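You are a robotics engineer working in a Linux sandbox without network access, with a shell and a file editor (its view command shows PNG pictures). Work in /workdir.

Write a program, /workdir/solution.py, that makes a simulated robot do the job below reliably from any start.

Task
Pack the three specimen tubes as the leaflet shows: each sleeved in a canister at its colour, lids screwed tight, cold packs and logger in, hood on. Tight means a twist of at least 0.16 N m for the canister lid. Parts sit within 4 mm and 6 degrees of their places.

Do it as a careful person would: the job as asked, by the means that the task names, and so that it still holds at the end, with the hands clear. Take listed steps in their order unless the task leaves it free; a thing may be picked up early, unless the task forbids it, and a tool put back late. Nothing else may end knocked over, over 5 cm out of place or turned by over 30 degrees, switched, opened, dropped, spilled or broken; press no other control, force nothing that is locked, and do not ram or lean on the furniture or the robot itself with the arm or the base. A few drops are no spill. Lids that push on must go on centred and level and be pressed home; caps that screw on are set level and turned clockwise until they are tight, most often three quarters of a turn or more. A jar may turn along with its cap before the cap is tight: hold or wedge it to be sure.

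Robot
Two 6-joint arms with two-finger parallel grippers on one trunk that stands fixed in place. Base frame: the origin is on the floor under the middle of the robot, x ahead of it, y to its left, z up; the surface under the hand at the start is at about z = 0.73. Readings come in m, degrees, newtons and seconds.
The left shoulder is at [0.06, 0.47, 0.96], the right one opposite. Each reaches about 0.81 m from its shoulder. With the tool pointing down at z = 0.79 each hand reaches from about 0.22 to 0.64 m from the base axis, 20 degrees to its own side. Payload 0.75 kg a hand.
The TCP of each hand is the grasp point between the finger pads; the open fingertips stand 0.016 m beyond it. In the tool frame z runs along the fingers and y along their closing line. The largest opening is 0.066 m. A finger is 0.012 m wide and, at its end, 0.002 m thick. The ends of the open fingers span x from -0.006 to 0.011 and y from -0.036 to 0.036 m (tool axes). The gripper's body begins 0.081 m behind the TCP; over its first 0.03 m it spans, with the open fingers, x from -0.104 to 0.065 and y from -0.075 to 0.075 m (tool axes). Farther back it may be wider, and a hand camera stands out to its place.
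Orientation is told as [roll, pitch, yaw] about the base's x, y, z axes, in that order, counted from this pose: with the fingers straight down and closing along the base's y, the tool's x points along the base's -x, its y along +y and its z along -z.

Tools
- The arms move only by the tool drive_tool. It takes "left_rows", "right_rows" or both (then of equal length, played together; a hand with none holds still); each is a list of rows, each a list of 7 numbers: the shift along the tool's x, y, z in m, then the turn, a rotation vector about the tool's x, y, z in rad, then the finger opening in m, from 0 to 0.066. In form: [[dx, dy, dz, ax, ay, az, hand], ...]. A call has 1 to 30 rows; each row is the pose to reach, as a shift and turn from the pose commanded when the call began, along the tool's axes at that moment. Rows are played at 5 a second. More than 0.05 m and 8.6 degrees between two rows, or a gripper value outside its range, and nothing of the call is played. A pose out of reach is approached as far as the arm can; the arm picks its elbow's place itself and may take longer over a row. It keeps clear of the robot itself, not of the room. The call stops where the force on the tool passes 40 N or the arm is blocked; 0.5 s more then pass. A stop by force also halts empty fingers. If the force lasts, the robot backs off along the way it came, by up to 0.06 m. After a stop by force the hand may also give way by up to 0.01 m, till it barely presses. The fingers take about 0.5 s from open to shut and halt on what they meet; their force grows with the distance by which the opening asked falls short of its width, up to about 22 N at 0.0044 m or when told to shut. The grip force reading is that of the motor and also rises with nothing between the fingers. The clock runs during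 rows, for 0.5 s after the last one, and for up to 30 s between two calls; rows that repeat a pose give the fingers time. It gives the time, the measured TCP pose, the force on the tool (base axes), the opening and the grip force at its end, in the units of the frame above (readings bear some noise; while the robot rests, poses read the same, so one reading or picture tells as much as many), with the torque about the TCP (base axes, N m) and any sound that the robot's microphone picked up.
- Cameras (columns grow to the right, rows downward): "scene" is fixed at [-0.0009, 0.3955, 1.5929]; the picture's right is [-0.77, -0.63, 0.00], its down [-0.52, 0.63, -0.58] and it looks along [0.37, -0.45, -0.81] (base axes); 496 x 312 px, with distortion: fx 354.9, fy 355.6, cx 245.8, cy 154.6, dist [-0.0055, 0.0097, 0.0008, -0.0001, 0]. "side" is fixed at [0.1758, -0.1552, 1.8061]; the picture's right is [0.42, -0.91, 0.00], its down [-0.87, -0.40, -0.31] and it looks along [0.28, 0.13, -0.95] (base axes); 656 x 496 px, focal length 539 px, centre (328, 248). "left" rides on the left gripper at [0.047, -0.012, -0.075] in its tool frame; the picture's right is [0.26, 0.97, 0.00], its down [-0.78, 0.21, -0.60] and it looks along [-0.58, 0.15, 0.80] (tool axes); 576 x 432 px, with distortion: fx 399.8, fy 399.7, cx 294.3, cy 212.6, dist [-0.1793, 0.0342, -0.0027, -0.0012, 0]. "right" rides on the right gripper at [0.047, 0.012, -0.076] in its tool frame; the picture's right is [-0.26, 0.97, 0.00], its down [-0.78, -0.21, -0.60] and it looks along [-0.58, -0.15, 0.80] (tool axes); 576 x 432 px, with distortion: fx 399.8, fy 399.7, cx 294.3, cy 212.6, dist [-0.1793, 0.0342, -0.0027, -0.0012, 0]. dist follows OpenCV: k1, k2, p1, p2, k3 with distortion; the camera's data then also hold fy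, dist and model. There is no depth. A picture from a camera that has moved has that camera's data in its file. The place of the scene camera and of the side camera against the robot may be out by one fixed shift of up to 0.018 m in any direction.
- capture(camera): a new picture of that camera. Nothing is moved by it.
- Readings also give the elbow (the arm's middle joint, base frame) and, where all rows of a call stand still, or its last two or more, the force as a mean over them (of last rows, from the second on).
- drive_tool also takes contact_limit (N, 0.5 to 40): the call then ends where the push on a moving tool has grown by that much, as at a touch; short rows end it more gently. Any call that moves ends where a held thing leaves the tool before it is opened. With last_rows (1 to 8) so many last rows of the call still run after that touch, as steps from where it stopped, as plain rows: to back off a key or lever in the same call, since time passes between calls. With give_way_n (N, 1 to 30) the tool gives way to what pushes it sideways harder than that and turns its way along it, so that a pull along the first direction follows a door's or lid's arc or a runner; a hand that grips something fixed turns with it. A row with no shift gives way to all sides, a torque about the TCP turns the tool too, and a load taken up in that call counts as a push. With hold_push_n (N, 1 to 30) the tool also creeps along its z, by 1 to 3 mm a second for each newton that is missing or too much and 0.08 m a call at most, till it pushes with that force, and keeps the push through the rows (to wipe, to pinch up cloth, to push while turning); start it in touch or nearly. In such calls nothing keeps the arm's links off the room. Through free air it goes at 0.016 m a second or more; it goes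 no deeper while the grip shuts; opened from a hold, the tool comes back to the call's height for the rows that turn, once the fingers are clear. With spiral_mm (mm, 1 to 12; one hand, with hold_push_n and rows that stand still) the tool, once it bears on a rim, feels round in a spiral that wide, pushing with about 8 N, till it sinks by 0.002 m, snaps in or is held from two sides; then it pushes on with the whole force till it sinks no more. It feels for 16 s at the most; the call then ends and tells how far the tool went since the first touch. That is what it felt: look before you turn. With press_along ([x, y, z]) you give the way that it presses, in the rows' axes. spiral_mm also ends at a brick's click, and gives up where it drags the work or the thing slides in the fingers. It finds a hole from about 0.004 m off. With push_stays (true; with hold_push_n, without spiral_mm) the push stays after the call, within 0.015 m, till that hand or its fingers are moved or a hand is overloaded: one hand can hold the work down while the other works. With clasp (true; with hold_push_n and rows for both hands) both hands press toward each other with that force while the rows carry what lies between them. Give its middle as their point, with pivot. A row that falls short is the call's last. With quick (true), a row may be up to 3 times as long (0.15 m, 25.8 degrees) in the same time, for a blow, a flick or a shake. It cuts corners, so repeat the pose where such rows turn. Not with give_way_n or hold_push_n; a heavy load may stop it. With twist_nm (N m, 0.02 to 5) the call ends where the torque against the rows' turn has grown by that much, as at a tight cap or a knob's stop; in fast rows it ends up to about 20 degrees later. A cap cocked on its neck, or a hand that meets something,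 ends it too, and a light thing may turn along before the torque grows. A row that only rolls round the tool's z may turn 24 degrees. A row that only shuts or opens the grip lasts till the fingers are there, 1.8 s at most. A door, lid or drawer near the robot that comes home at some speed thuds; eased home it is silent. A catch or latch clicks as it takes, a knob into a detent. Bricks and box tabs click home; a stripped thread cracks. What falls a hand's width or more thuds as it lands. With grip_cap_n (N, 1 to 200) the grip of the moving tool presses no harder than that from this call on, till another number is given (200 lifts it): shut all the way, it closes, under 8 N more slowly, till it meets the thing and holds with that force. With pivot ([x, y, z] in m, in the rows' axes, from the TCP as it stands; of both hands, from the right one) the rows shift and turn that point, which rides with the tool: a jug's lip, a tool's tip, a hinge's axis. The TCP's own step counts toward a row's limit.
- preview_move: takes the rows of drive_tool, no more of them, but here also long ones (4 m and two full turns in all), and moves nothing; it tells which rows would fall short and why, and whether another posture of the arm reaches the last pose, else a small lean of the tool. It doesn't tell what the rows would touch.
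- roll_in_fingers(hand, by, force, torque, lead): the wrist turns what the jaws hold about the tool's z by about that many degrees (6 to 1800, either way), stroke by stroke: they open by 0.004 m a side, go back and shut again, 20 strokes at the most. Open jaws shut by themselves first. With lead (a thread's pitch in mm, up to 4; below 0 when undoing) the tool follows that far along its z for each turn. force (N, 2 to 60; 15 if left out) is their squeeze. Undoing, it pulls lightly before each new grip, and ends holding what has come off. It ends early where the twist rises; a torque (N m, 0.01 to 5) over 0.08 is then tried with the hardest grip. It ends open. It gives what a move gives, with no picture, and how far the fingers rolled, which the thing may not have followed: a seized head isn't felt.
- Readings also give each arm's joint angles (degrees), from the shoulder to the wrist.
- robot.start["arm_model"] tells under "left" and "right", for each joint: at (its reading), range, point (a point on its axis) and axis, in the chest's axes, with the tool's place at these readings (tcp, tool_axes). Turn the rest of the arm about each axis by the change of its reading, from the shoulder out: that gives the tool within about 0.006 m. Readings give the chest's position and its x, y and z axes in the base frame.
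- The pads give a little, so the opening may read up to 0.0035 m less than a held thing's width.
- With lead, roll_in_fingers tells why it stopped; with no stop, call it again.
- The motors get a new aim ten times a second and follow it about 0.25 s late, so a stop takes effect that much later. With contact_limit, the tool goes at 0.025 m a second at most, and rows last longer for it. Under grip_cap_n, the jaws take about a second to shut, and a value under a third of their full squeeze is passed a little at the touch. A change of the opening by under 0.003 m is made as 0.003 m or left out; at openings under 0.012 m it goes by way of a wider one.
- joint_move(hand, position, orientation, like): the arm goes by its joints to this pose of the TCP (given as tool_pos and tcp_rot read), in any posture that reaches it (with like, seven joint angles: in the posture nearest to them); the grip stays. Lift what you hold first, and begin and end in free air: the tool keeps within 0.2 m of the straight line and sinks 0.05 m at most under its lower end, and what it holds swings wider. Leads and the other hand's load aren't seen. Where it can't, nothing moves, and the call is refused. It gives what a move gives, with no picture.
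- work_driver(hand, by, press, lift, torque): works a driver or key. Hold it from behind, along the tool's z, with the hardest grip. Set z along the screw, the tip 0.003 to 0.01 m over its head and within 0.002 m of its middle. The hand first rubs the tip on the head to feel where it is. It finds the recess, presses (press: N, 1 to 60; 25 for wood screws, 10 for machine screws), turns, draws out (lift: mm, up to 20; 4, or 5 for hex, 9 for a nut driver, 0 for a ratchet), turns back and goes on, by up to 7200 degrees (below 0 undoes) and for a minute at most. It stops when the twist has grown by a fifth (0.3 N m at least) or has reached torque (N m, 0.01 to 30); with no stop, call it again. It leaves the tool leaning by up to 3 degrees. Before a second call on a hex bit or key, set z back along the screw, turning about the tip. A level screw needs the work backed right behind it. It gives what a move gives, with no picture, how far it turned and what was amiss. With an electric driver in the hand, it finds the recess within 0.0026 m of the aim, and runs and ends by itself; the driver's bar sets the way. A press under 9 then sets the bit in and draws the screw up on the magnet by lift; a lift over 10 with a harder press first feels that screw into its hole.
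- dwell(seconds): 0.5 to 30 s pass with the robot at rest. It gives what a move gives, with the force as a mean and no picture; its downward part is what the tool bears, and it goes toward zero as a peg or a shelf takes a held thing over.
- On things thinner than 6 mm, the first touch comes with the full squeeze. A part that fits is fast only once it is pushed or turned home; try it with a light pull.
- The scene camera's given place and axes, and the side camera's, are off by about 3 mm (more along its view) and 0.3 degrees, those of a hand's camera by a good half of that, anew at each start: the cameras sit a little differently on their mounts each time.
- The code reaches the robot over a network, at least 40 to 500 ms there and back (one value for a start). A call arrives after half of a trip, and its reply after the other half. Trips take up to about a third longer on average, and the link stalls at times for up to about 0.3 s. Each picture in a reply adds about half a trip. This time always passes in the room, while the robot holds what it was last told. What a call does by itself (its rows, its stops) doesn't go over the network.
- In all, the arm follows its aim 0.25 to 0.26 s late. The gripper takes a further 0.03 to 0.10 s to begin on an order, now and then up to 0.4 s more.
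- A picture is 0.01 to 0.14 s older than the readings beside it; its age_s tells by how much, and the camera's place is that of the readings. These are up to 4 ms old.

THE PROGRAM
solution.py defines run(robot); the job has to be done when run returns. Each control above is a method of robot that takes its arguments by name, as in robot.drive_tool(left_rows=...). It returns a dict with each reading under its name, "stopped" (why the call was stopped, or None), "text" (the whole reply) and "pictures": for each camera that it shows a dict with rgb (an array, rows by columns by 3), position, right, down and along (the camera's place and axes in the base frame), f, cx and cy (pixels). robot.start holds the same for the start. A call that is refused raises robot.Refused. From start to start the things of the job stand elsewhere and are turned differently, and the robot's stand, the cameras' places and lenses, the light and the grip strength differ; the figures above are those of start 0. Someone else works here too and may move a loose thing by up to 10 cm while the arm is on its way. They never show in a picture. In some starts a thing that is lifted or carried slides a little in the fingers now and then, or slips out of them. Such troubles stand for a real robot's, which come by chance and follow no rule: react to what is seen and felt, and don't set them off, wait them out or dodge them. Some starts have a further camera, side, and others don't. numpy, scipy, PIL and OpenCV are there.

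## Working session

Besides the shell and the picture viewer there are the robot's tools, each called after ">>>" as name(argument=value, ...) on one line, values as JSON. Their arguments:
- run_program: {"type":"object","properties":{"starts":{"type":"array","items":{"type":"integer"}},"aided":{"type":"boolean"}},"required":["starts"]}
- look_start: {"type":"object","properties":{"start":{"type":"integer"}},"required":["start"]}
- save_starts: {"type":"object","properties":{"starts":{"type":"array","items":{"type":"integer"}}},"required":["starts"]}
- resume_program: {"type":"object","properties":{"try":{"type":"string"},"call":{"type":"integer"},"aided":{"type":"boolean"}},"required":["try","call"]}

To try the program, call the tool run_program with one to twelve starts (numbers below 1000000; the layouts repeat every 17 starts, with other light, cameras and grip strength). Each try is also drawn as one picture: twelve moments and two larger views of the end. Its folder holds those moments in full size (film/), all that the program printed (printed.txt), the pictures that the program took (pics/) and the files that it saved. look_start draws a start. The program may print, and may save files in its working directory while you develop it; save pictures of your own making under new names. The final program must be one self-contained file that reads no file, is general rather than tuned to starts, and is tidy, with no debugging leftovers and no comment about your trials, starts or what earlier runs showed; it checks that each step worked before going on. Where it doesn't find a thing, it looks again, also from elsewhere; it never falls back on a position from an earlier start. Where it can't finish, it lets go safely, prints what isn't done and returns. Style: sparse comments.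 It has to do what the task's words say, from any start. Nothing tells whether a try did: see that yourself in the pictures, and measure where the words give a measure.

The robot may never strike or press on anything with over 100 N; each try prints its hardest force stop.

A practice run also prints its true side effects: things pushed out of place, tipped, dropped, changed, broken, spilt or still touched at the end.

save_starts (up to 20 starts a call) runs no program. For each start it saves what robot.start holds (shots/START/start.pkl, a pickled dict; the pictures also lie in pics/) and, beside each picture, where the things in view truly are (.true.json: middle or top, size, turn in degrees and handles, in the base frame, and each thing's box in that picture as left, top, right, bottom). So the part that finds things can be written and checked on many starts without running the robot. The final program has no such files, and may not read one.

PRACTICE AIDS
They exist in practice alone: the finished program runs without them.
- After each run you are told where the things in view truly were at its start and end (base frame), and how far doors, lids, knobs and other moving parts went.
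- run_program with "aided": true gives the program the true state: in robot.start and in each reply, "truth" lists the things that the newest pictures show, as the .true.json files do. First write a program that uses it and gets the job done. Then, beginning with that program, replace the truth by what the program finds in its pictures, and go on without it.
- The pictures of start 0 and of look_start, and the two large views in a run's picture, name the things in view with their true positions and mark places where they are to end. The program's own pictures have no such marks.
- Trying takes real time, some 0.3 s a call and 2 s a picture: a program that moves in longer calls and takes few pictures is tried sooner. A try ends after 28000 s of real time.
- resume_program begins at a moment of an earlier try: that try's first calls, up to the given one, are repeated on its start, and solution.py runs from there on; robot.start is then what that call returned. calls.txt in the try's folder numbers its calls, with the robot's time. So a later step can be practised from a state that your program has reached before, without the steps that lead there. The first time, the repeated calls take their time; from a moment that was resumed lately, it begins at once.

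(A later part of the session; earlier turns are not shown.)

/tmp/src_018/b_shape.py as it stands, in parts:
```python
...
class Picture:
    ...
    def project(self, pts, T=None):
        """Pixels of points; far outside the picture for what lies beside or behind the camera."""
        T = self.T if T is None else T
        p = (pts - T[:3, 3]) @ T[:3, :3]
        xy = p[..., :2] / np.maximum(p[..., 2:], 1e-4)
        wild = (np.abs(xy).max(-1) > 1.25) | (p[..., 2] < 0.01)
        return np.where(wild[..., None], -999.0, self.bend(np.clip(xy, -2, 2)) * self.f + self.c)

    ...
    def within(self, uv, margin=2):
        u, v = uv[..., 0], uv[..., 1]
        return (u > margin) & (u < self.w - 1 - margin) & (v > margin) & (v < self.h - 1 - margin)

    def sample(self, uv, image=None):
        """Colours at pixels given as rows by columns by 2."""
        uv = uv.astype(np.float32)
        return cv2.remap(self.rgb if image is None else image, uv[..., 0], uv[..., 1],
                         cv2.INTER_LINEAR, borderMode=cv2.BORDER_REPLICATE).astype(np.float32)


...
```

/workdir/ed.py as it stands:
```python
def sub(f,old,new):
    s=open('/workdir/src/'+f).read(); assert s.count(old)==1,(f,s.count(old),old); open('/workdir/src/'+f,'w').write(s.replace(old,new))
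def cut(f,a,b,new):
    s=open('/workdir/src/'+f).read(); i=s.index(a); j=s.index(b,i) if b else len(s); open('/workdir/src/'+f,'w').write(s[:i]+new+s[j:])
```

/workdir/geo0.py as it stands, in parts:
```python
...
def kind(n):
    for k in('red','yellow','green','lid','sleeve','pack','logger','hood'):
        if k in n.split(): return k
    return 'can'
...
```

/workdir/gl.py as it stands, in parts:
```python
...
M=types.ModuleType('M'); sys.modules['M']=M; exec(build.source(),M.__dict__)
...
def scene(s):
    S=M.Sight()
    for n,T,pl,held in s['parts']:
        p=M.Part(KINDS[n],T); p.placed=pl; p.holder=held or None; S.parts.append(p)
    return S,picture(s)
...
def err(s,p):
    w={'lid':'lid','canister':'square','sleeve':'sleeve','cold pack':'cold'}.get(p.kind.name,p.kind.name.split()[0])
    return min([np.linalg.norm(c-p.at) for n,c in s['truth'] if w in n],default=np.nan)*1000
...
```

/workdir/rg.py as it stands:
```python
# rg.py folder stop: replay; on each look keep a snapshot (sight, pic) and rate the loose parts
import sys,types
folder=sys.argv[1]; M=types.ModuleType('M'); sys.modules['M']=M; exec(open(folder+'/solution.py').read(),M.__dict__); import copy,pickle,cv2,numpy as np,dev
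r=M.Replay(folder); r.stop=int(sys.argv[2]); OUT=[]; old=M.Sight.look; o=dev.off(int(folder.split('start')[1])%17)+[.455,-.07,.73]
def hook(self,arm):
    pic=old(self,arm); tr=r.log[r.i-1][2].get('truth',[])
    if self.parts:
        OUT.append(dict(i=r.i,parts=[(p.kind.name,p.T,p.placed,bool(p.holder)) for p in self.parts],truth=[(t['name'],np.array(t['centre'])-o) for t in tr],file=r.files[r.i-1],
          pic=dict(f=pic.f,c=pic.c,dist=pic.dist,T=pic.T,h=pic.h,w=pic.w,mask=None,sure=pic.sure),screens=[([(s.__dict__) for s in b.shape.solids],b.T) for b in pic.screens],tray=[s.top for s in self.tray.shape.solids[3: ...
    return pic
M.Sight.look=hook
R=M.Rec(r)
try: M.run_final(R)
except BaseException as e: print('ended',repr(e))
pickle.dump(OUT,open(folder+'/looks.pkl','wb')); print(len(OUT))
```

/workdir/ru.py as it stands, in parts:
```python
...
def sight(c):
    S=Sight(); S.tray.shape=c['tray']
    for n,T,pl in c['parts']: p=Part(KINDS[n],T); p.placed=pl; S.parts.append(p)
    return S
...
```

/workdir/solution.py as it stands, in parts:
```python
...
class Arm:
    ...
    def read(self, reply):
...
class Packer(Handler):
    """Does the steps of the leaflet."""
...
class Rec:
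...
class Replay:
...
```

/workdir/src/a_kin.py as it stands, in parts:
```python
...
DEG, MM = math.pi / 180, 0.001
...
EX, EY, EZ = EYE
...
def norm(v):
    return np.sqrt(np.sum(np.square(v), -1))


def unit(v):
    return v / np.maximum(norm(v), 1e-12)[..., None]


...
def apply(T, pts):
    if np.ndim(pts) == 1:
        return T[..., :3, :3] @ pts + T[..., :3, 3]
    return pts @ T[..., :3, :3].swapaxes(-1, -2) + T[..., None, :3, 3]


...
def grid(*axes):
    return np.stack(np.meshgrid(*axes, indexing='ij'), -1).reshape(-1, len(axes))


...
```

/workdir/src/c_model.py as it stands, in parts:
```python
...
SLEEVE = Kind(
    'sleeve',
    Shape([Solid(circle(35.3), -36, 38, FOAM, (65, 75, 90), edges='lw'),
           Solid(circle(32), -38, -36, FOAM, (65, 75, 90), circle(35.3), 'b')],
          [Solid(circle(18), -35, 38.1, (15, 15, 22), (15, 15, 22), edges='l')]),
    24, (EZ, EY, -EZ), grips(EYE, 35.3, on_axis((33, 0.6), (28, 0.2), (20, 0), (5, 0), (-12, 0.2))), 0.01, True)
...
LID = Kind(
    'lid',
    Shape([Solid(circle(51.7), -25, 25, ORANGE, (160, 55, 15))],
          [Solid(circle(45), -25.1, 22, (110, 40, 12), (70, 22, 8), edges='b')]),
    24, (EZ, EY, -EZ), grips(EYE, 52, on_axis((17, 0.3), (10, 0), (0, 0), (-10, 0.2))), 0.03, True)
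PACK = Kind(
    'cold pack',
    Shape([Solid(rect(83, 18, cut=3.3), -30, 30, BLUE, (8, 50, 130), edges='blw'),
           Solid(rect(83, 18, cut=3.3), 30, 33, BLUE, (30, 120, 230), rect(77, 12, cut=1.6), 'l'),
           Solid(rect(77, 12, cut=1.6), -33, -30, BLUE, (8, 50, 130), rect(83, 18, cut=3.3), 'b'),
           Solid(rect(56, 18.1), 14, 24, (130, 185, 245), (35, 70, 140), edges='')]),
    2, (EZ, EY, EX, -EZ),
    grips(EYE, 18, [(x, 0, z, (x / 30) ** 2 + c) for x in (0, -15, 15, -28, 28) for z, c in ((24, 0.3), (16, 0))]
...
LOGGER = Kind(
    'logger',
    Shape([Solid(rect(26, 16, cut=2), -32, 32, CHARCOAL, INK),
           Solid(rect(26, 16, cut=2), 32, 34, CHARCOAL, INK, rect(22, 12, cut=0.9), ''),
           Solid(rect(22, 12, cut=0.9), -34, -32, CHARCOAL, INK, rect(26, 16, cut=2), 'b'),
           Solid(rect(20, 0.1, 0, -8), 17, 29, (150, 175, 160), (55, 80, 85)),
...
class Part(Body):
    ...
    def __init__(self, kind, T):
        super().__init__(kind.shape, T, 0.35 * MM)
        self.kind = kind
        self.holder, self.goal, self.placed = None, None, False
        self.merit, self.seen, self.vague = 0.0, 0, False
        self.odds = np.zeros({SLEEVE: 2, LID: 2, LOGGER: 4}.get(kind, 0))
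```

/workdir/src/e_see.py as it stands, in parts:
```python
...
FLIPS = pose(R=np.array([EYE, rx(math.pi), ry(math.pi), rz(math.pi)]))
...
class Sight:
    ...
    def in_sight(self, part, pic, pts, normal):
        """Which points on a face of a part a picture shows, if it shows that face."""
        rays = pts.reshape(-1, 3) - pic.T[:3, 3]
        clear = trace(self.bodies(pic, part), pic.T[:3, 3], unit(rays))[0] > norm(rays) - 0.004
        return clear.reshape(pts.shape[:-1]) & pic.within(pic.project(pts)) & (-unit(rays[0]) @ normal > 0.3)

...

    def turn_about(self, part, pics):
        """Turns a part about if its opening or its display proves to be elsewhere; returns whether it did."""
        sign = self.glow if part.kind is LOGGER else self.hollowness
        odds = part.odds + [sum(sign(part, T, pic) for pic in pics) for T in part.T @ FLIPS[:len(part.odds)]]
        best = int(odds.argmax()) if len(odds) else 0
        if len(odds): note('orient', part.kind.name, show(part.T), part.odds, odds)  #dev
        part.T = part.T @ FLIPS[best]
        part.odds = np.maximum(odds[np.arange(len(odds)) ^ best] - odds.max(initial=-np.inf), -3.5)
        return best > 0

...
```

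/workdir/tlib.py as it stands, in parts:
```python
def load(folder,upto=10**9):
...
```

```bash
cd /workdir && export OMP_NUM_THREADS=1 && cp -r src /tmp/src_019 && (for s in 47 60 44; do python rg.py runs/019_start$s 700; done > /tmp/rg1.txt 2>&1 &) ; (for s in 54 56 45; do python rg.py runs/019_start$s 945; done > /tmp/rg2.txt 2>&1 &); cat gl2.py | head -30; cat dev.py | head -20; sed -n 1,60p src/b_shape.py | grep -n "def \|class " ; grep -n "def \|class " src/b_shape.py; sed -n '/^class Picture/,/^class Outline/p' src/b_shape.py
python - <<'EOF'
import glob,pickle
for f in sorted(glob.glob('runs/01[89]_*')):
    st,log=pickle.load(open(f+'/log.pkl','rb')); last={}
    for l in log[-200:]:
        if isinstance(l[2],str): continue
        for t in l[2].get('truth',[]):
            if 'cold' in t['name'] and abs(t['centre'][2]-0.787)<0.0015: last[tuple(round(c,2) for c in t['centre'][:2])]=t['tilt']
    print(f[5:],sorted(set(last.values())),end='; ')
EOF
```

```text
from gl import *
import time
np.set_printoptions(precision=2,suppress=True,linewidth=200)
for f in sys.argv[1:]:
    notes=open('runs/%s/notes.txt'%f).read().split('\n'); picks={int(notes[i-1].split()[0][1:]):l for i,l in enumerate(notes) if l.startswith('pick ')}
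    for s in pickle.load(open('runs/%s/looks.pkl'%f,'rb')):
        if s['i'] not in picks: continue
        S,pic=scene(s); l=picks[s['i']]; at=np.array(l[l.index('(')+1:l.index('|')].split(),float)/1000
        p=min(S.parts,key=lambda p:np.linalg.norm(p.at-at)); T=p.T; out=[]
        flat=[a for a in T[:3,:3].T if abs(a[2])<.7]
        for d in [0*M.EX]+[k*M.unit(a*(1,1,0)) for a in flat for k in(-.026,-.013,.013,.026)]:
            p.T=M.shifted(T,d); m=S.merit(p,[pic],M.covariance((3,3,1),(1,1,4))); out.append((m,np.linalg.norm(p.at-T[:3,3])*1000,err(s,p)))
        far=[o for o in out[1:] if o[1]>8]; b=max(far,default=(0,0,0))
        if b[0]>out[0][0]-.2 or out[0][0]<.5: print(f,s['i'],p.kind.name,np.array(out[0]),'best far',np.array(b))
import json,glob,pickle,cv2,numpy as np
np.set_printoptions(precision=4,suppress=True,linewidth=170)
def proj(d,p):
    q=np.asarray(p,float)-d['position']; z=q@np.array(d['along']); x=q@np.array(d['right'])/z; y=q@np.array(d['down'])/z
    k1,k2,p1,p2,k3=d.get('dist',np.zeros(5)); r=x*x+y*y; g=1+k1*r+k2*r*r
    return np.stack([d['cx']+d['f']*(x*g+2*p1*x*y+p2*(r+2*x*x)), d['cy']+d.get('fy',d['f'])*(y*g+p1*(r+2*y*y)+2*p2*x*y)],-1)
def ortho(d,z,x0,x1,y0,y1,res):
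    X,Y=np.meshgrid(np.arange(x1,x0,-res),np.arange(y1,y0,-res),indexing='ij')
    uv=proj(d,np.stack([X,Y,np.full_like(X,z)],-1)).astype('f4')
    return cv2.remap(d['rgb'][...,::-1].copy(),uv[...,0],uv[...,1],cv2.INTER_CUBIC)
def start(s): return pickle.load(open(f'shots/{s}/start.pkl','rb'))
def truth(s):
    T={}
    for f in glob.glob(f'shots/{s}/pics/*.true.json'):
        for t in json.load(open(f))['things']: T[(t['name'],tuple(t['centre']))]=t
    return list(T.values())
def off(s):
    c=[t for t in truth(s) if 'logger' in t['name']][0]['centre']; return np.array([c[0]-0.3,c[1]+0.13,0])
def pic(f):
    d={k:(np.array(v) if isinstance(v,list) else v) for k,v in json.load(open(f[:-4]+'.json')).items()}; d['rgb']=cv2.imread(f)[...,::-1].copy(); return d
5:def rect(lx, ly, x=0.0, y=0.0, cut=0.0):
14:def circle(d, x=0.0, y=0.0):
19:class Solid:
22:    def __init__(self, low, z0, z1, top, wall=None, high=None, edges='blw'):
36:    def span(self, eye, dirs):
45:    def distance(self, pts):
54:    def lines(self, eye):
5:def rect(lx, ly, x=0.0, y=0.0, cut=0.0):
14:def circle(d, x=0.0, y=0.0):
19:class Solid:
22:    def __init__(self, low, z0, z1, top, wall=None, high=None, edges='blw'):
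36:    def span(self, eye, dirs):
45:    def distance(self, pts):
54:    def lines(self, eye):
72:class Shape:
75:    def __init__(self, solids, holes=()):
83:    def trace(self, T, eye, dirs):
108:    def lines(self, T, eye):
114:class Body:
117:    def __init__(self, shape, T=pose(), slop=None):
121:    def at(self):
125:def clearance(pts, radii, bodies, limit=0.05):
137:def trace(bodies, eye, dirs):
155:def tone(rgb):
160:class Picture:
161:    def __init__(self, data):
172:    def bend(self, xy):
180:    def project(self, pts, T=None):
188:    def rays(self, uv):
196:    def within(self, uv, margin=2):
200:    def sample(self, uv, image=None):
207:class Outline:
213:    def __init__(self, pic, bodies, chosen, pitch=5.0, lenient=False):
250:    def __len__(self):
253:    def keep(self, mask):
257:    def search(self, pic, reach):
278:    def pull(self, at, spread):
285:    def rates(self, pic, centre):
291:def align(terms, prior, offset, doubt):
class Picture:
    def __init__(self, data):
        self.rgb = np.ascontiguousarray(data['rgb'], np.uint8)
        self.h, self.w = self.rgb.shape[:2]
        self.f = vec(data['f'], data.get('fy', data['f']))
        self.c = vec(data['cx'], data['cy'])
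        self.dist = np.asarray(data.get('dist', np.zeros(5)), float)
        u, _, vt = np.linalg.svd(np.array([data['right'], data['down'], data['along']], float).T)
        self.read = pose(data['position'], u @ vt)
        self.T = self.read
        self.screens, self.mask = [], None

    def bend(self, xy):
        k1, k2, p1, p2, k3 = self.dist
        x, y = xy[..., 0], xy[..., 1]
        r = x * x + y * y
        g = 1 + r * (k1 + r * (k2 + r * k3))
        return np.stack([x * g + 2 * p1 * x * y + p2 * (r + 2 * x * x),
                         y * g + p1 * (r + 2 * y * y) + 2 * p2 * x * y], -1)

    def project(self, pts, T=None):
        """Pixels of points; far outside the picture for what lies beside or behind the camera."""
        T = self.T if T is None else T
        p = (pts - T[:3, 3]) @ T[:3, :3]
        xy = p[..., :2] / np.maximum(p[..., 2:], 1e-4)
        wild = (np.abs(xy).max(-1) > 1.25) | (p[..., 2] < 0.01)
        return np.where(wild[..., None], -999.0, self.bend(np.clip(xy, -2, 2)) * self.f + self.c)

    def rays(self, uv):
        want = (np.asarray(uv, float) - self.c) / self.f
        xy = want.copy()
        for _ in range(10):
            xy += want - self.bend(xy)
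        d = np.c_[xy, np.ones(len(xy))]
        return unit(d) @ self.T[:3, :3].T

    def within(self, uv, margin=2):
        u, v = uv[..., 0], uv[..., 1]
        return (u > margin) & (u < self.w - 1 - margin) & (v > margin) & (v < self.h - 1 - margin)

    def sample(self, uv, image=None):
        """Colours at pixels given as rows by columns by 2."""
        uv = uv.astype(np.float32)
        return cv2.remap(self.rgb if image is None else image, uv[..., 0], uv[..., 1],
                         cv2.INTER_LINEAR, borderMode=cv2.BORDER_REPLICATE).astype(np.float32)


class Outline:
018_start34 [0]; 018_start35 [0, 180]; 018_start36 [0]; 018_start37 [0]; 018_start38 [0]; 018_start39 [0]; 018_start40 [0]; 018_start42 [0]; 018_start43 [0]; 018_start46 [0]; 018_start48 [0]; 018_start49 [0]; 019_start35 [0]; 019_start37 [0]; 019_start41 [0]; 019_start44 [0]; 019_start45 [0]; 019_start47 [0]; 019_start50 [0]; 019_start52 [0]; 019_start54 [0, 27, 28]; 019_start56 [0]; 019_start60 [0]; 019_start63 [0]; 
```

```bash
cd /workdir && export OMP_NUM_THREADS=1 && cat gl.py && sed -n 150,159p src/b_shape.py && sed -n 207,309p src/b_shape.py; sleep 200; cat /tmp/rg1.txt /tmp/rg2.txt
```

```text
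import sys,types,pickle,cv2,numpy as np,build
M=types.ModuleType('M'); sys.modules['M']=M; exec(build.source(),M.__dict__)
KINDS={k.name:k for k in M.NEEDED}
def scene(s):
    S=M.Sight()
    for n,T,pl,held in s['parts']:
        p=M.Part(KINDS[n],T); p.placed=pl; p.holder=held or None; S.parts.append(p)
    return S,picture(s)
def picture(s):
    pic=M.Picture.__new__(M.Picture); pic.__dict__.update(s['pic']); pic.rgb=np.ascontiguousarray(cv2.imread(s['file'])[...,::-1]); pic.screens=[]
    for sol,T in s['screens']:
        L=[]
        for d in sol: x=M.Solid.__new__(M.Solid); x.__dict__.update(d); L.append(x)
        pic.screens.append(M.Body(M.Shape(L),T))
    return pic
def err(s,p):
    w={'lid':'lid','canister':'square','sleeve':'sleeve','cold pack':'cold'}.get(p.kind.name,p.kind.name.split()[0])
    return min([np.linalg.norm(c-p.at) for n,c in s['truth'] if w in n],default=np.nan)*1000
if __name__=='__main__':
  R=[]
  for f in sys.argv[1:]:
    for s in pickle.load(open('runs/%s/looks.pkl'%f,'rb')):
        S,pic=scene(s)
        for p in S.parts:
            if p.placed or p.holder: continue
            T=p.T; e=err(s,p); inside=bool(pic.within(pic.project(p.at),20)); p.seen=0
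            m=S.merit(p,[pic],M.SLID); cm=S.colour_match(p,[pic]); p.T=T
            if p.seen>12: R.append((f,s['i'],p.kind.name,round(e,1),inside,p.seen,round(m,2),round(float(cm),2),pic.sure,round(np.linalg.norm(p.at-pic.T[:3,3]),2)))
  pickle.dump(R,open('gl_%s.pkl'%sys.argv[1],'wb'))
# ---------------------------------------------------------------- pictures

TONE_AXES = np.array([[1 / 3, 1 / 3, 1 / 3], [1.0, -1.0, 0.0], [0.5, 0.5, -1.0]])


def tone(rgb):
    """Log brightness and two log colour ratios."""
    return np.log(np.maximum(rgb, 0) + 20.0) @ TONE_AXES.T


class Outline:
    """Points on the edges of the chosen bodies that should show in a picture, with the colour step across each.

    If lenient, what lies behind the bodies may be lighter or darker than expected.
    """

    def __init__(self, pic, bodies, chosen, pitch=5.0, lenient=False):
        eye = pic.T[:3, 3]
        pts, along, owner = [], [], []
        for body in chosen:
            ends = body.shape.lines(body.T, eye)
            d = ends[:, 1] - ends[:, 0]
            mid = ends.mean(1) - eye
            seen = norm(np.cross(d, mid)) / np.maximum(norm(mid), 0.05) ** 2 * pic.f[0]
            total = np.r_[0, np.cumsum(seen / pitch)]
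            at = np.arange(0.5, total[-1])
            i = np.searchsorted(total, at) - 1
            pts.append(ends[i, 0] + d[i] * ((at - total[i]) / (total[i + 1] - total[i]))[:, None])
            along.append(unit(d[i]))
            owner.append(np.full(len(i), bodies.index(body)))
        self.pts, along, self.owner = map(np.concatenate, (pts, along, owner))
        self.uv = pic.project(self.pts)
        self.normal = unit((pic.project(self.pts + 1e-4 * along) - self.uv)[:, ::-1] * (-1, 1))
        self.keep(pic.within(self.uv, 4))
        n = len(self.pts)
        rays = pic.rays(np.vstack([self.uv + s * self.normal for s in (-0.7, 0.7, -2.0, 2.0)]))
        far, colour, who = trace(bodies, eye, rays)
        far, who, shade = far.reshape(4, n), who.reshape(4, n), tone(colour).reshape(4, n, 3)
        reach = norm(self.pts - eye)
        slack = 0.0015 + 3 * reach / pic.f[0]
        slop = np.array([b.slop for b in bodies] + [0.0], float)
        self.scale = pic.f[0] / reach
        self.blur = np.hypot(slop[self.owner] * self.scale, 0.6)
        self.step, mine = shade[1] - shade[0], who[:2] == self.owner
        self.flip_cost = np.where(~mine.all(0) & lenient, 0.25, 2)
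        self.sides, self.inner = shade[2:].transpose(1, 0, 2), (who[2:] == self.owner).T
        slack = slack + mine * np.array([b.shape.round for b in bodies])[self.owner] * np.sqrt(0.05 / self.scale)
        own = mine & (np.abs(far[:2] - reach) < slack)
        clean = norm(shade[3] - shade[2] - self.step) < 0.8 * norm(self.step)
        screened = np.isnan(slop[who]) & (far < reach)
        self.keep(own.any(0) & (far[:2] > reach - slack).all(0) & ~screened.any(0) & clean
                  & (norm(self.step) > 0.16))

    def __len__(self):
        return len(self.pts)

    def keep(self, mask):
        for name, value in vars(self).items():
            setattr(self, name, value[mask])

    def search(self, pic, reach):
        """For each point the offsets (px) of edges across it and how well each matches."""
        offsets = np.arange(-int(reach) - 2, int(reach) + 2.1, 0.5)
        line = self.uv[:, None] + offsets[None, :, None] * self.normal[:, None]
        tangent = self.normal[:, None, ::-1] * (1, -1)
        rgb = sum(pic.sample(line + s * tangent) for s in (-1.5, 0, 1.5)) / 3
        shade = tone(rgb)
        step = shade[:, 8:] - shade[:, :-8]
        size, want = norm(step), norm(self.step)[:, None]
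        agree = np.einsum('nkc,nc->nk', step, self.step) / (size * want + 1e-9)
        flipped = np.einsum('nkc,nc->nk', step, self.step * (-1, 1, 1)) / (size * want + 1e-9)
        agree = np.maximum(agree, flipped - self.flip_cost[:, None])
        match = np.clip(size / (0.1 + 0.3 * want), 0, 1) ** 2 * np.clip(0.4 + 0.6 * agree, 0.03, 1) ** 2
        root = np.sqrt(rgb + 4)
        slope = norm(root[:, 5:-1] - root[:, 1:-5])
        a, b, c = slope[:, :-2], slope[:, 1:-1], slope[:, 2:]
        match = np.where((b >= a) & (b > c) & pic.within(line[:, 4:-4]), match, 0)
        where = offsets[4:-4] + 0.25 * np.clip((c - a) / (2 * b - a - c + 1e-9), -1, 1)
        best = np.argsort(-match, axis=1)[:, :6]
        self.found, self.match = np.take_along_axis(where, best, 1), np.take_along_axis(match, best, 1)

    def pull(self, at, spread):
        """Offset from at to the edge that each point most likely belongs to, and the trust in it."""
        miss = self.found - at[:, None]
        like = self.match * np.exp(-0.5 * (miss / spread[:, None]) ** 2)
        total = like.sum(1) + 1e-12
        return (like * miss).sum(1) / total, like.max(1) / (total + 0.15)

    def rates(self, pic, centre):
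        """Pixels along the normal for a nudge of the points about centre."""
        g = np.sum((pic.project(self.pts + 1e-5 * EYE[:, None]) - self.uv) * self.normal, 2).T / 1e-5
        return np.c_[g, np.cross(self.pts - centre, g)]


def align(terms, prior, offset, doubt):
    """The nudge that lays outlines on their edges, the information in them and the support of each point.

    terms are (outline, rates, picture); the pose is offset from where prior (an information matrix) has it,
    and doubt (a covariance) is how far off it may be.
    """
    spreads = [np.sqrt(np.einsum('ni,ij,nj->n', J, doubt, J)) for _, J, _ in terms]
    for (outline, _, pic), spread in zip(terms, spreads):
        outline.search(pic, min(40, 4 + 2.5 * np.percentile(spread, 80)))
    d = np.zeros(6)
    for share in (1, 0.7, 0.5, 0.35, 0.25, 0.2):
        A, b = np.zeros((6, 6)), -prior @ (offset + d)
        for (outline, J, _), spread in zip(terms, spreads):
            width = np.hypot(share * spread, outline.blur)
            miss, trust = outline.pull(J @ d, 1.3 * width)
            w = trust / width ** 2 / 6
            A, b = A + J.T @ (J * w[:, None]), b + J.T @ (w * miss)
        d += np.linalg.solve(A + prior, b)
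    return d, A, np.concatenate([o.pull(J @ d, 0.5 + o.blur)[1] for o, J, _ in terms])
```

```bash
cd /workdir && export OMP_NUM_THREADS=1 && sleep 420; cat /tmp/rg1.txt /tmp/rg2.txt; cat > gl4.py <<'EOF'
from gl import *
np.set_printoptions(precision=2,suppress=True,linewidth=200)
def patch(S,p,T,pic):
    side=np.sign(T[:3,1]@(pic.T[:3,3]-T[:3,3]))
    pts=M.apply(T,M.grid(np.arange(-30,30.1,1),[9*side],np.arange(4,30.1,1))*M.MM).reshape(61,27,3)
    seen=S.in_sight(p,pic,pts[::6,::4],side*T[:3,1])
    return pic.sample(pic.project(pts)),seen,-M.unit(T[:3,3]-pic.T[:3,3])@(side*T[:3,1]),np.linalg.norm(T[:3,3]-pic.T[:3,3])
R=[]
for f in sys.argv[1:]:
    for s in pickle.load(open('runs/%s/looks.pkl'%f,'rb')):
        S,pic=scene(s)
        for p in S.parts:
            if p.kind is not M.PACK or not err(s,p)<5: continue
            if not pic.within(pic.project(p.at),-40): continue
            a=patch(S,p,p.T,pic); b=patch(S,p,p.T@M.FLIPS[1],pic)
            if max(a[1].mean(),b[1].mean())>0.4: R.append((f,s['i'],p.T[2,2],a,b))
pickle.dump(R,open('/tmp/patches.pkl','wb')); print(len(R))
EOF
ls runs/019*/looks.pkl
```

```text
Stopped (no cold pack can be brought). Not done: cold packs in, logger in, hood on.
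132
runs/019_start47/looks.pkl
```

```bash
cd /workdir; ps aux | grep rg.py | head; top -bn1 | head -12; cat /tmp/rg1.txt /tmp/rg2.txt
```

```text
agent    10878  0.0  0.0   4320  2636 ?        S    14:26   0:00 grep rg.py
top - 14:26:52 up 16:09,  0 users,  load average: 2.10, 1.95, 1.27
Tasks: 83 total, 3 running, 80 sleep, 0 d-sleep, 0 stopped, 0 zombie
%Cpu(s):100.0 us,  0.0 sy,  0.0 ni,  0.0 id,  0.0 wa,  0.0 hi,  0.0 si,  0.0 st 
MiB Mem :   3984.7 total,   2794.4 free,    886.3 used,    562.6 buff/cache     
MiB Swap:      0.0 total,      0.0 free,      0.0 used.   3098.5 avail Mem 

  PID USER      PR  NI    VIRT    RES    SHR S  %CPU  %MEM     TIME+ COMMAND
10810 agent     20   0  731224 359792  52836 R 101.8   8.8  10:45.50 python3.13
10857 agent     20   0  636184 263876  51848 R 101.8   6.5   3:47.07 python3.13
    1 root      10 -10   67500  14904   9900 S   0.0   0.4   3:34.41 process_a+
    2 root      20   0       0      0      0 S   0.0   0.0   0:00.00 kthreadd
    3 root      20   0       0      0      0 S   0.0   0.0   0:00.00 pool_work+
Stopped (no cold pack can be brought). Not done: cold packs in, logger in, hood on.
132
```

```bash
cd /workdir && export OMP_NUM_THREADS=1 && cat > snap.py <<'EOF'
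# snap.py folder N...: replay a run with its own program and save the packer's state after calls N
import sys,types,pickle,numpy as np
folder=sys.argv[1]; want=set(map(int,sys.argv[2:])); M=types.ModuleType('M'); sys.modules['M']=M; exec(open(folder+'/solution.py').read(),M.__dict__)
r=M.Replay(folder); r.stop=max(want); P=[]; old=M.Packer.__init__
def init(self,robot): P.append(self); old(self,robot)
M.Packer.__init__=init
def state(p):
    arms=[{k:getattr(a,k) for k in 'opening hold first_hold command adrift sag friction read_mount given_base base bias mount doubt views'.split()} for a in p.arms]
    parts=[(q.kind.name,q.T,q.placed,q.holder and q.holder.name,q.odds,q.vague,q in p.missing) for q in p.sight.parts+p.missing]
    return dict(arms=arms,parts=parts,labels=p.labels)
class Snap(M.Rec):
    def __getattr__(self,name):
        f=M.Rec.__getattr__(self,name)
        def g(**k):
            if r.i in want: pickle.dump(state(P[0]),open('%s/snap%d.pkl'%(folder,r.i),'wb')); print('saved',r.i,flush=True)
            return f(**k)
        return g
try: M.run_final(Snap(r))
except BaseException as e: print('ended',repr(e))
EOF
pkill -P $(ps -o ppid= -p 10810) -x sleep; for p in 10810 10857; do pp=$(ps -o ppid= -p $p); echo $pp; kill -STOP $pp; done; sleep 150; ls runs/019*/looks.pkl; ps aux | grep rg.py | head
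```

```text
10807
10805
runs/019_start47/looks.pkl
runs/019_start60/looks.pkl
agent    10905  0.0  0.0   4320  2648 ?        S    14:29   0:00 grep rg.py
```

```bash
cd /workdir && export OMP_NUM_THREADS=1 && kill -9 10805; (python snap.py runs/019_start60 603 630 > /tmp/snap60.txt 2>&1 &) ; python gl4.py 019_start47 019_start60; cat > gl5.py <<'EOF'
import pickle,numpy as np,cv2
np.set_printoptions(precision=2,suppress=True,linewidth=200)
R=pickle.load(open('/tmp/patches.pkl','rb')); R=R[::max(1,len(R)//96)][:96]
tiles=[]
for f,i,up,a,b in R:
    t=np.vstack([a[0].swapaxes(0,1)[::-1]*(1 if a[1].mean()>.4 else .3),np.zeros((1,61,3)),b[0].swapaxes(0,1)*(1 if b[1].mean()>.4 else .3)])
    t=cv2.resize(np.ascontiguousarray((255*(t/255)**.7).astype(np.uint8)[...,::-1]),None,fx=2,fy=2); t=np.pad(t,((0,4),(0,4),(0,0)),constant_values=255)
    cv2.putText(t,'%d %.1f %.2f'%(i,up,a[2]),(1,58),0,.35,(0,255,255),1); tiles.append(t)
while len(tiles)%12: tiles.append(0*tiles[0])
cv2.imwrite('o.png',np.vstack([np.hstack(tiles[i:i+12]) for i in range(0,len(tiles),12)]))
EOF
python gl5.py
```

```text
49
```

View /workdir/o.png

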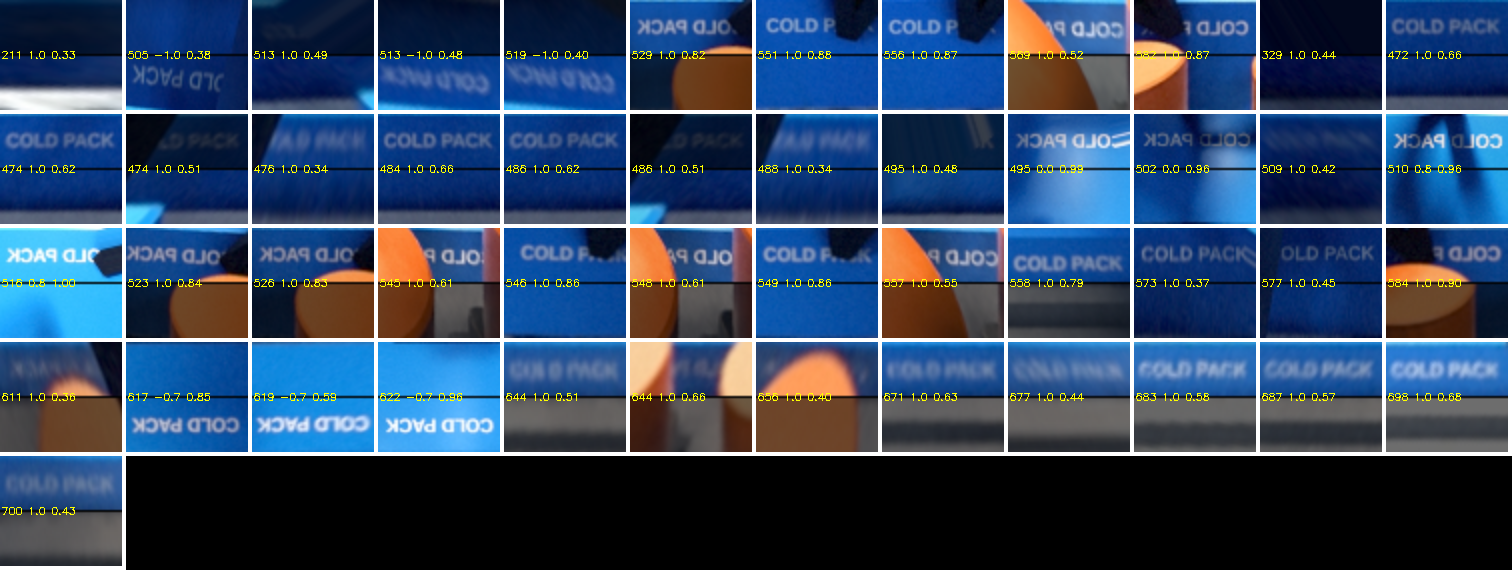

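```bash
cd /workdir && export OMP_NUM_THREADS=1 && cat > /tmp/e2.py <<'EOF'
from ed import *
sub('e_see.py','''    def turn_about(self, part, pics):
        """Turns a part about if its opening or its display proves to be elsewhere; returns whether it did."""
        sign = self.glow if part.kind is LOGGER else self.hollowness
''','''    def lettering(self, part, T, pic):
        """Evidence that a cold pack's top is where a pose has it: the white letters below it make a band less blue."""
        side = np.sign(T[:3, 1] @ (pic.T[:3, 3] - T[:3, 3]))
        pts = apply(T, grid(np.arange(-25, 26, 2), [9 * side], np.arange(8, 29, 2)) * MM).reshape(26, 11, 3)
        seen = self.in_sight(part, pic, pts, side * T[:3, 1]).all(1)
        if seen.sum() < 10:
            return 0.0
        red = np.log(pic.sample(pic.project(pts))[seen, :, 0] + 20).mean(0)
        ridge = max(red[k] - max(red[:k].min(), red[k + 1:].min()) for k in range(3, 9))
        return np.clip((ridge - 0.06) / 0.05, -1, 1.5)

    def turn_about(self, part, pics):
        """Turns a part about if its opening, display or letters prove to be elsewhere; returns whether it did."""
        sign = {LOGGER: self.glow, PACK: self.lettering}.get(part.kind, self.hollowness)
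''')
sub('c_model.py','{SLEEVE: 2, LID: 2, LOGGER: 4}','{SLEEVE: 2, LID: 2, PACK: 2, LOGGER: 4}')
sub('c_model.py','2, (EZ, EY, EX, -EZ),','2, (EZ, EY, EX),')
EOF
PYTHONPATH=. python /tmp/e2.py; cat > gl6.py <<'EOF'
from gl import *
np.set_printoptions(precision=2,suppress=True,linewidth=200)
M.np.clip_=np.clip
for f in sys.argv[1:]:
    out=[]
    for s in pickle.load(open('runs/%s/looks.pkl'%f,'rb')):
        S,pic=scene(s)
        for p in S.parts:
            if p.kind is not M.PACK or not pic.within(pic.project(p.at),-40): continue
            e=[S.lettering(p,T,pic) for T in p.T@M.FLIPS[:2]]
            if any(e): out.append('%d%s%s:%.1f/%.1f'%(s['i'],'' if p.T[2,2]>.5 else 'F' if p.T[2,2]>-.5 else 'U','?'*int(not err(s,p)<5),*e))
    print(f,' '.join(out))
EOF
ls runs/019*/looks.pkl runs/018*/looks.pkl; python gl6.py 019_start47 019_start60 $(ls runs/019_start54/looks.pkl runs/018*/looks.pkl | cut -d/ -f2)
```

```text
runs/018_start35/looks.pkl
runs/018_start36/looks.pkl
runs/018_start37/looks.pkl
runs/018_start38/looks.pkl
runs/018_start42/looks.pkl
runs/018_start49/looks.pkl
runs/019_start47/looks.pkl
runs/019_start54/looks.pkl
runs/019_start60/looks.pkl
019_start47 505U:0.0/1.5 513U:0.0/1.5 526?:1.5/0.0 529:1.5/0.0 551:1.5/-0.8 556:1.5/-0.5 569:1.5/0.0 570?:0.3/0.0 582:1.5/-0.7 589?:1.0/0.0
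019_start60 472:1.5/0.0 474:1.5/0.0 476:1.5/0.0 484:1.5/0.0 486:1.5/0.0 488:1.5/0.0 495F:1.5/-1.0 502F:1.5/-1.0 509:1.5/0.0 510:1.5/-1.0 516:1.5/-1.0 523:1.5/0.0 526:1.5/0.0 545:1.5/0.0 546:1.5/-0.8 548:1.5/0.0 549:1.5/-0.6 557:1.5/0.0 558:1.5/0.0 573:1.5/-0.9 577:1.5/-0.6 584:1.5/0.0 611:1.5/0.0 617U:-0.7/1.5 619U:-0.8/1.5 622U:-1.0/1.5 644:1.5/0.0 644:1.5/0.0 671:1.5/0.0 671:1.5/0.0 677:1.5/0.0 683:1.5/0.0 687:1.5/0.0 687:1.5/0.0 700:1.5/0.0
018_start35 236:1.5/0.0 243:1.5/0.0
018_start36 
018_start37 248:1.5/0.0 257:1.5/0.0 267F:1.5/0.0 381:1.5/0.0 388:1.5/0.0 520F:1.5/-1.0 527F:1.5/-0.2 532F:1.5/-1.0 538F:1.5/-1.0 542:1.5/-0.8 551:1.5/0.0 573:1.5/0.0 574:1.5/-0.7 582:1.5/0.0 583?:-1.0/0.0 593:0.0/-0.9 602?:-0.5/0.0 615:0.0/-0.5 623?:0.8/0.0 627:1.5/0.0 631:1.5/0.0 654:1.5/0.0 654:1.5/0.0 661:1.5/0.0 661:1.5/0.0 664:1.5/0.0 664:1.5/0.0
018_start38 569?:1.5/0.0 572:1.5/0.0 592:1.5/0.0 593:1.5/-0.7 600?:1.5/0.0 612:1.5/0.0 635:1.5/0.0 635:1.5/-0.9 644:1.5/0.0 644?:-1.0/0.0 648:1.5/0.0 652:1.5/0.0 664:1.5/0.0 676:1.5/0.0 676:1.5/0.0
018_start42 467:1.5/0.0 469:1.5/0.0 477:1.5/0.0 479:1.5/0.0 485F:1.5/-0.4 492F:1.5/-1.0 497:1.5/0.0 497:1.5/0.0 498:1.5/-1.0 504:1.5/-1.0 511:1.5/-0.7 518:1.5/0.0 538:1.5/-0.9 546:1.5/0.0 546:1.5/0.0 559:1.5/0.0 568:1.5/0.0 580:1.5/0.0 580:1.5/-0.5 583:1.5/0.0 583:1.5/-1.0 590:1.5/0.0 590?:1.5/0.0 593:1.5/0.0 597:1.5/0.0 601:1.5/0.0 601:1.5/0.0 609:1.5/0.0 609:1.5/0.0 620:1.5/0.0 620:1.5/0.0
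018_start49 91:1.5/0.0 91:1.5/0.0 99:1.5/0.0 99:1.5/0.0 171:1.5/0.0 174:1.5/0.0 182:1.5/0.0 229:1.5/0.0 236:1.5/0.0 280:1.5/0.0 483:1.5/0.0 576F:-0.9/1.5 578F:-1.0/1.5 582:1.5/0.0 592F:1.5/-1.0 599F:1.5/-0.2 606:1.5/-1.0 612:1.5/-1.0 616:1.5/0.0 639:1.5/0.0 640:1.5/0.0 645:1.5/0.0 646:1.5/0.0 652:1.5/-1.0 655:1.5/-0.9 662:1.5/0.0 662:1.5/0.0 665:1.5/0.0 676:1.5/-0.7 679:1.5/-0.8 688?:1.0/0.0 699:1.5/-0.8 699:1.5/0.0 702:1.5/-1.0 702:1.5/0.0 709?:0.9/0.0 712:1.5/0.0 716:1.5/0.0 720:1.5/0.0 720:1.5/0.0 728:1.5/0.0 728:1.5/0.0 728:1.5/0.0 737:1.5/0.0 737:-0.8/0.0 737:1.5/0.0 742:1.5/0.0 742:-1.0/0.0 742:1.5/0.0
019_start54 238F:0.0/-0.7 317:1.5/0.0 317:1.5/0.0 344:1.5/0.0 351:1.5/0.0 361F:1.5/0.0 474:1.5/0.0 481:1.5/0.0 625F:1.5/-1.0 632F?:1.5/-0.0 637F?:1.5/-1.0 677:1.5/0.0 683:1.5/0.0 699:1.5/0.0 705:1.5/0.0 812:1.5/0.0 824:1.5/-1.0 834:1.5/0.0 853:1.5/0.0 855:1.5/0.0 859:1.5/-1.0 881:1.5/-0.7 883:1.5/-1.0 891:1.5/-1.0 893:1.5/-1.0 895:1.5/-1.0 895U:-0.6/1.5 896U:-0.4/1.5 896:1.5/-1.0 898:1.5/-0.9 900:1.5/-0.9 904:1.5/0.0 911:0.0/-1.0 919?:-0.3/0.0 922:1.5/-0.9 924:1.5/-1.0 924U:-0.5/1.5 925U:-0.5/1.5 925:1.5/-1.0 927:1.5/-0.9 932U:-1.0/1.5 934U:1.5/1.5 939:1.5/-0.9 941:1.5/-1.0
```

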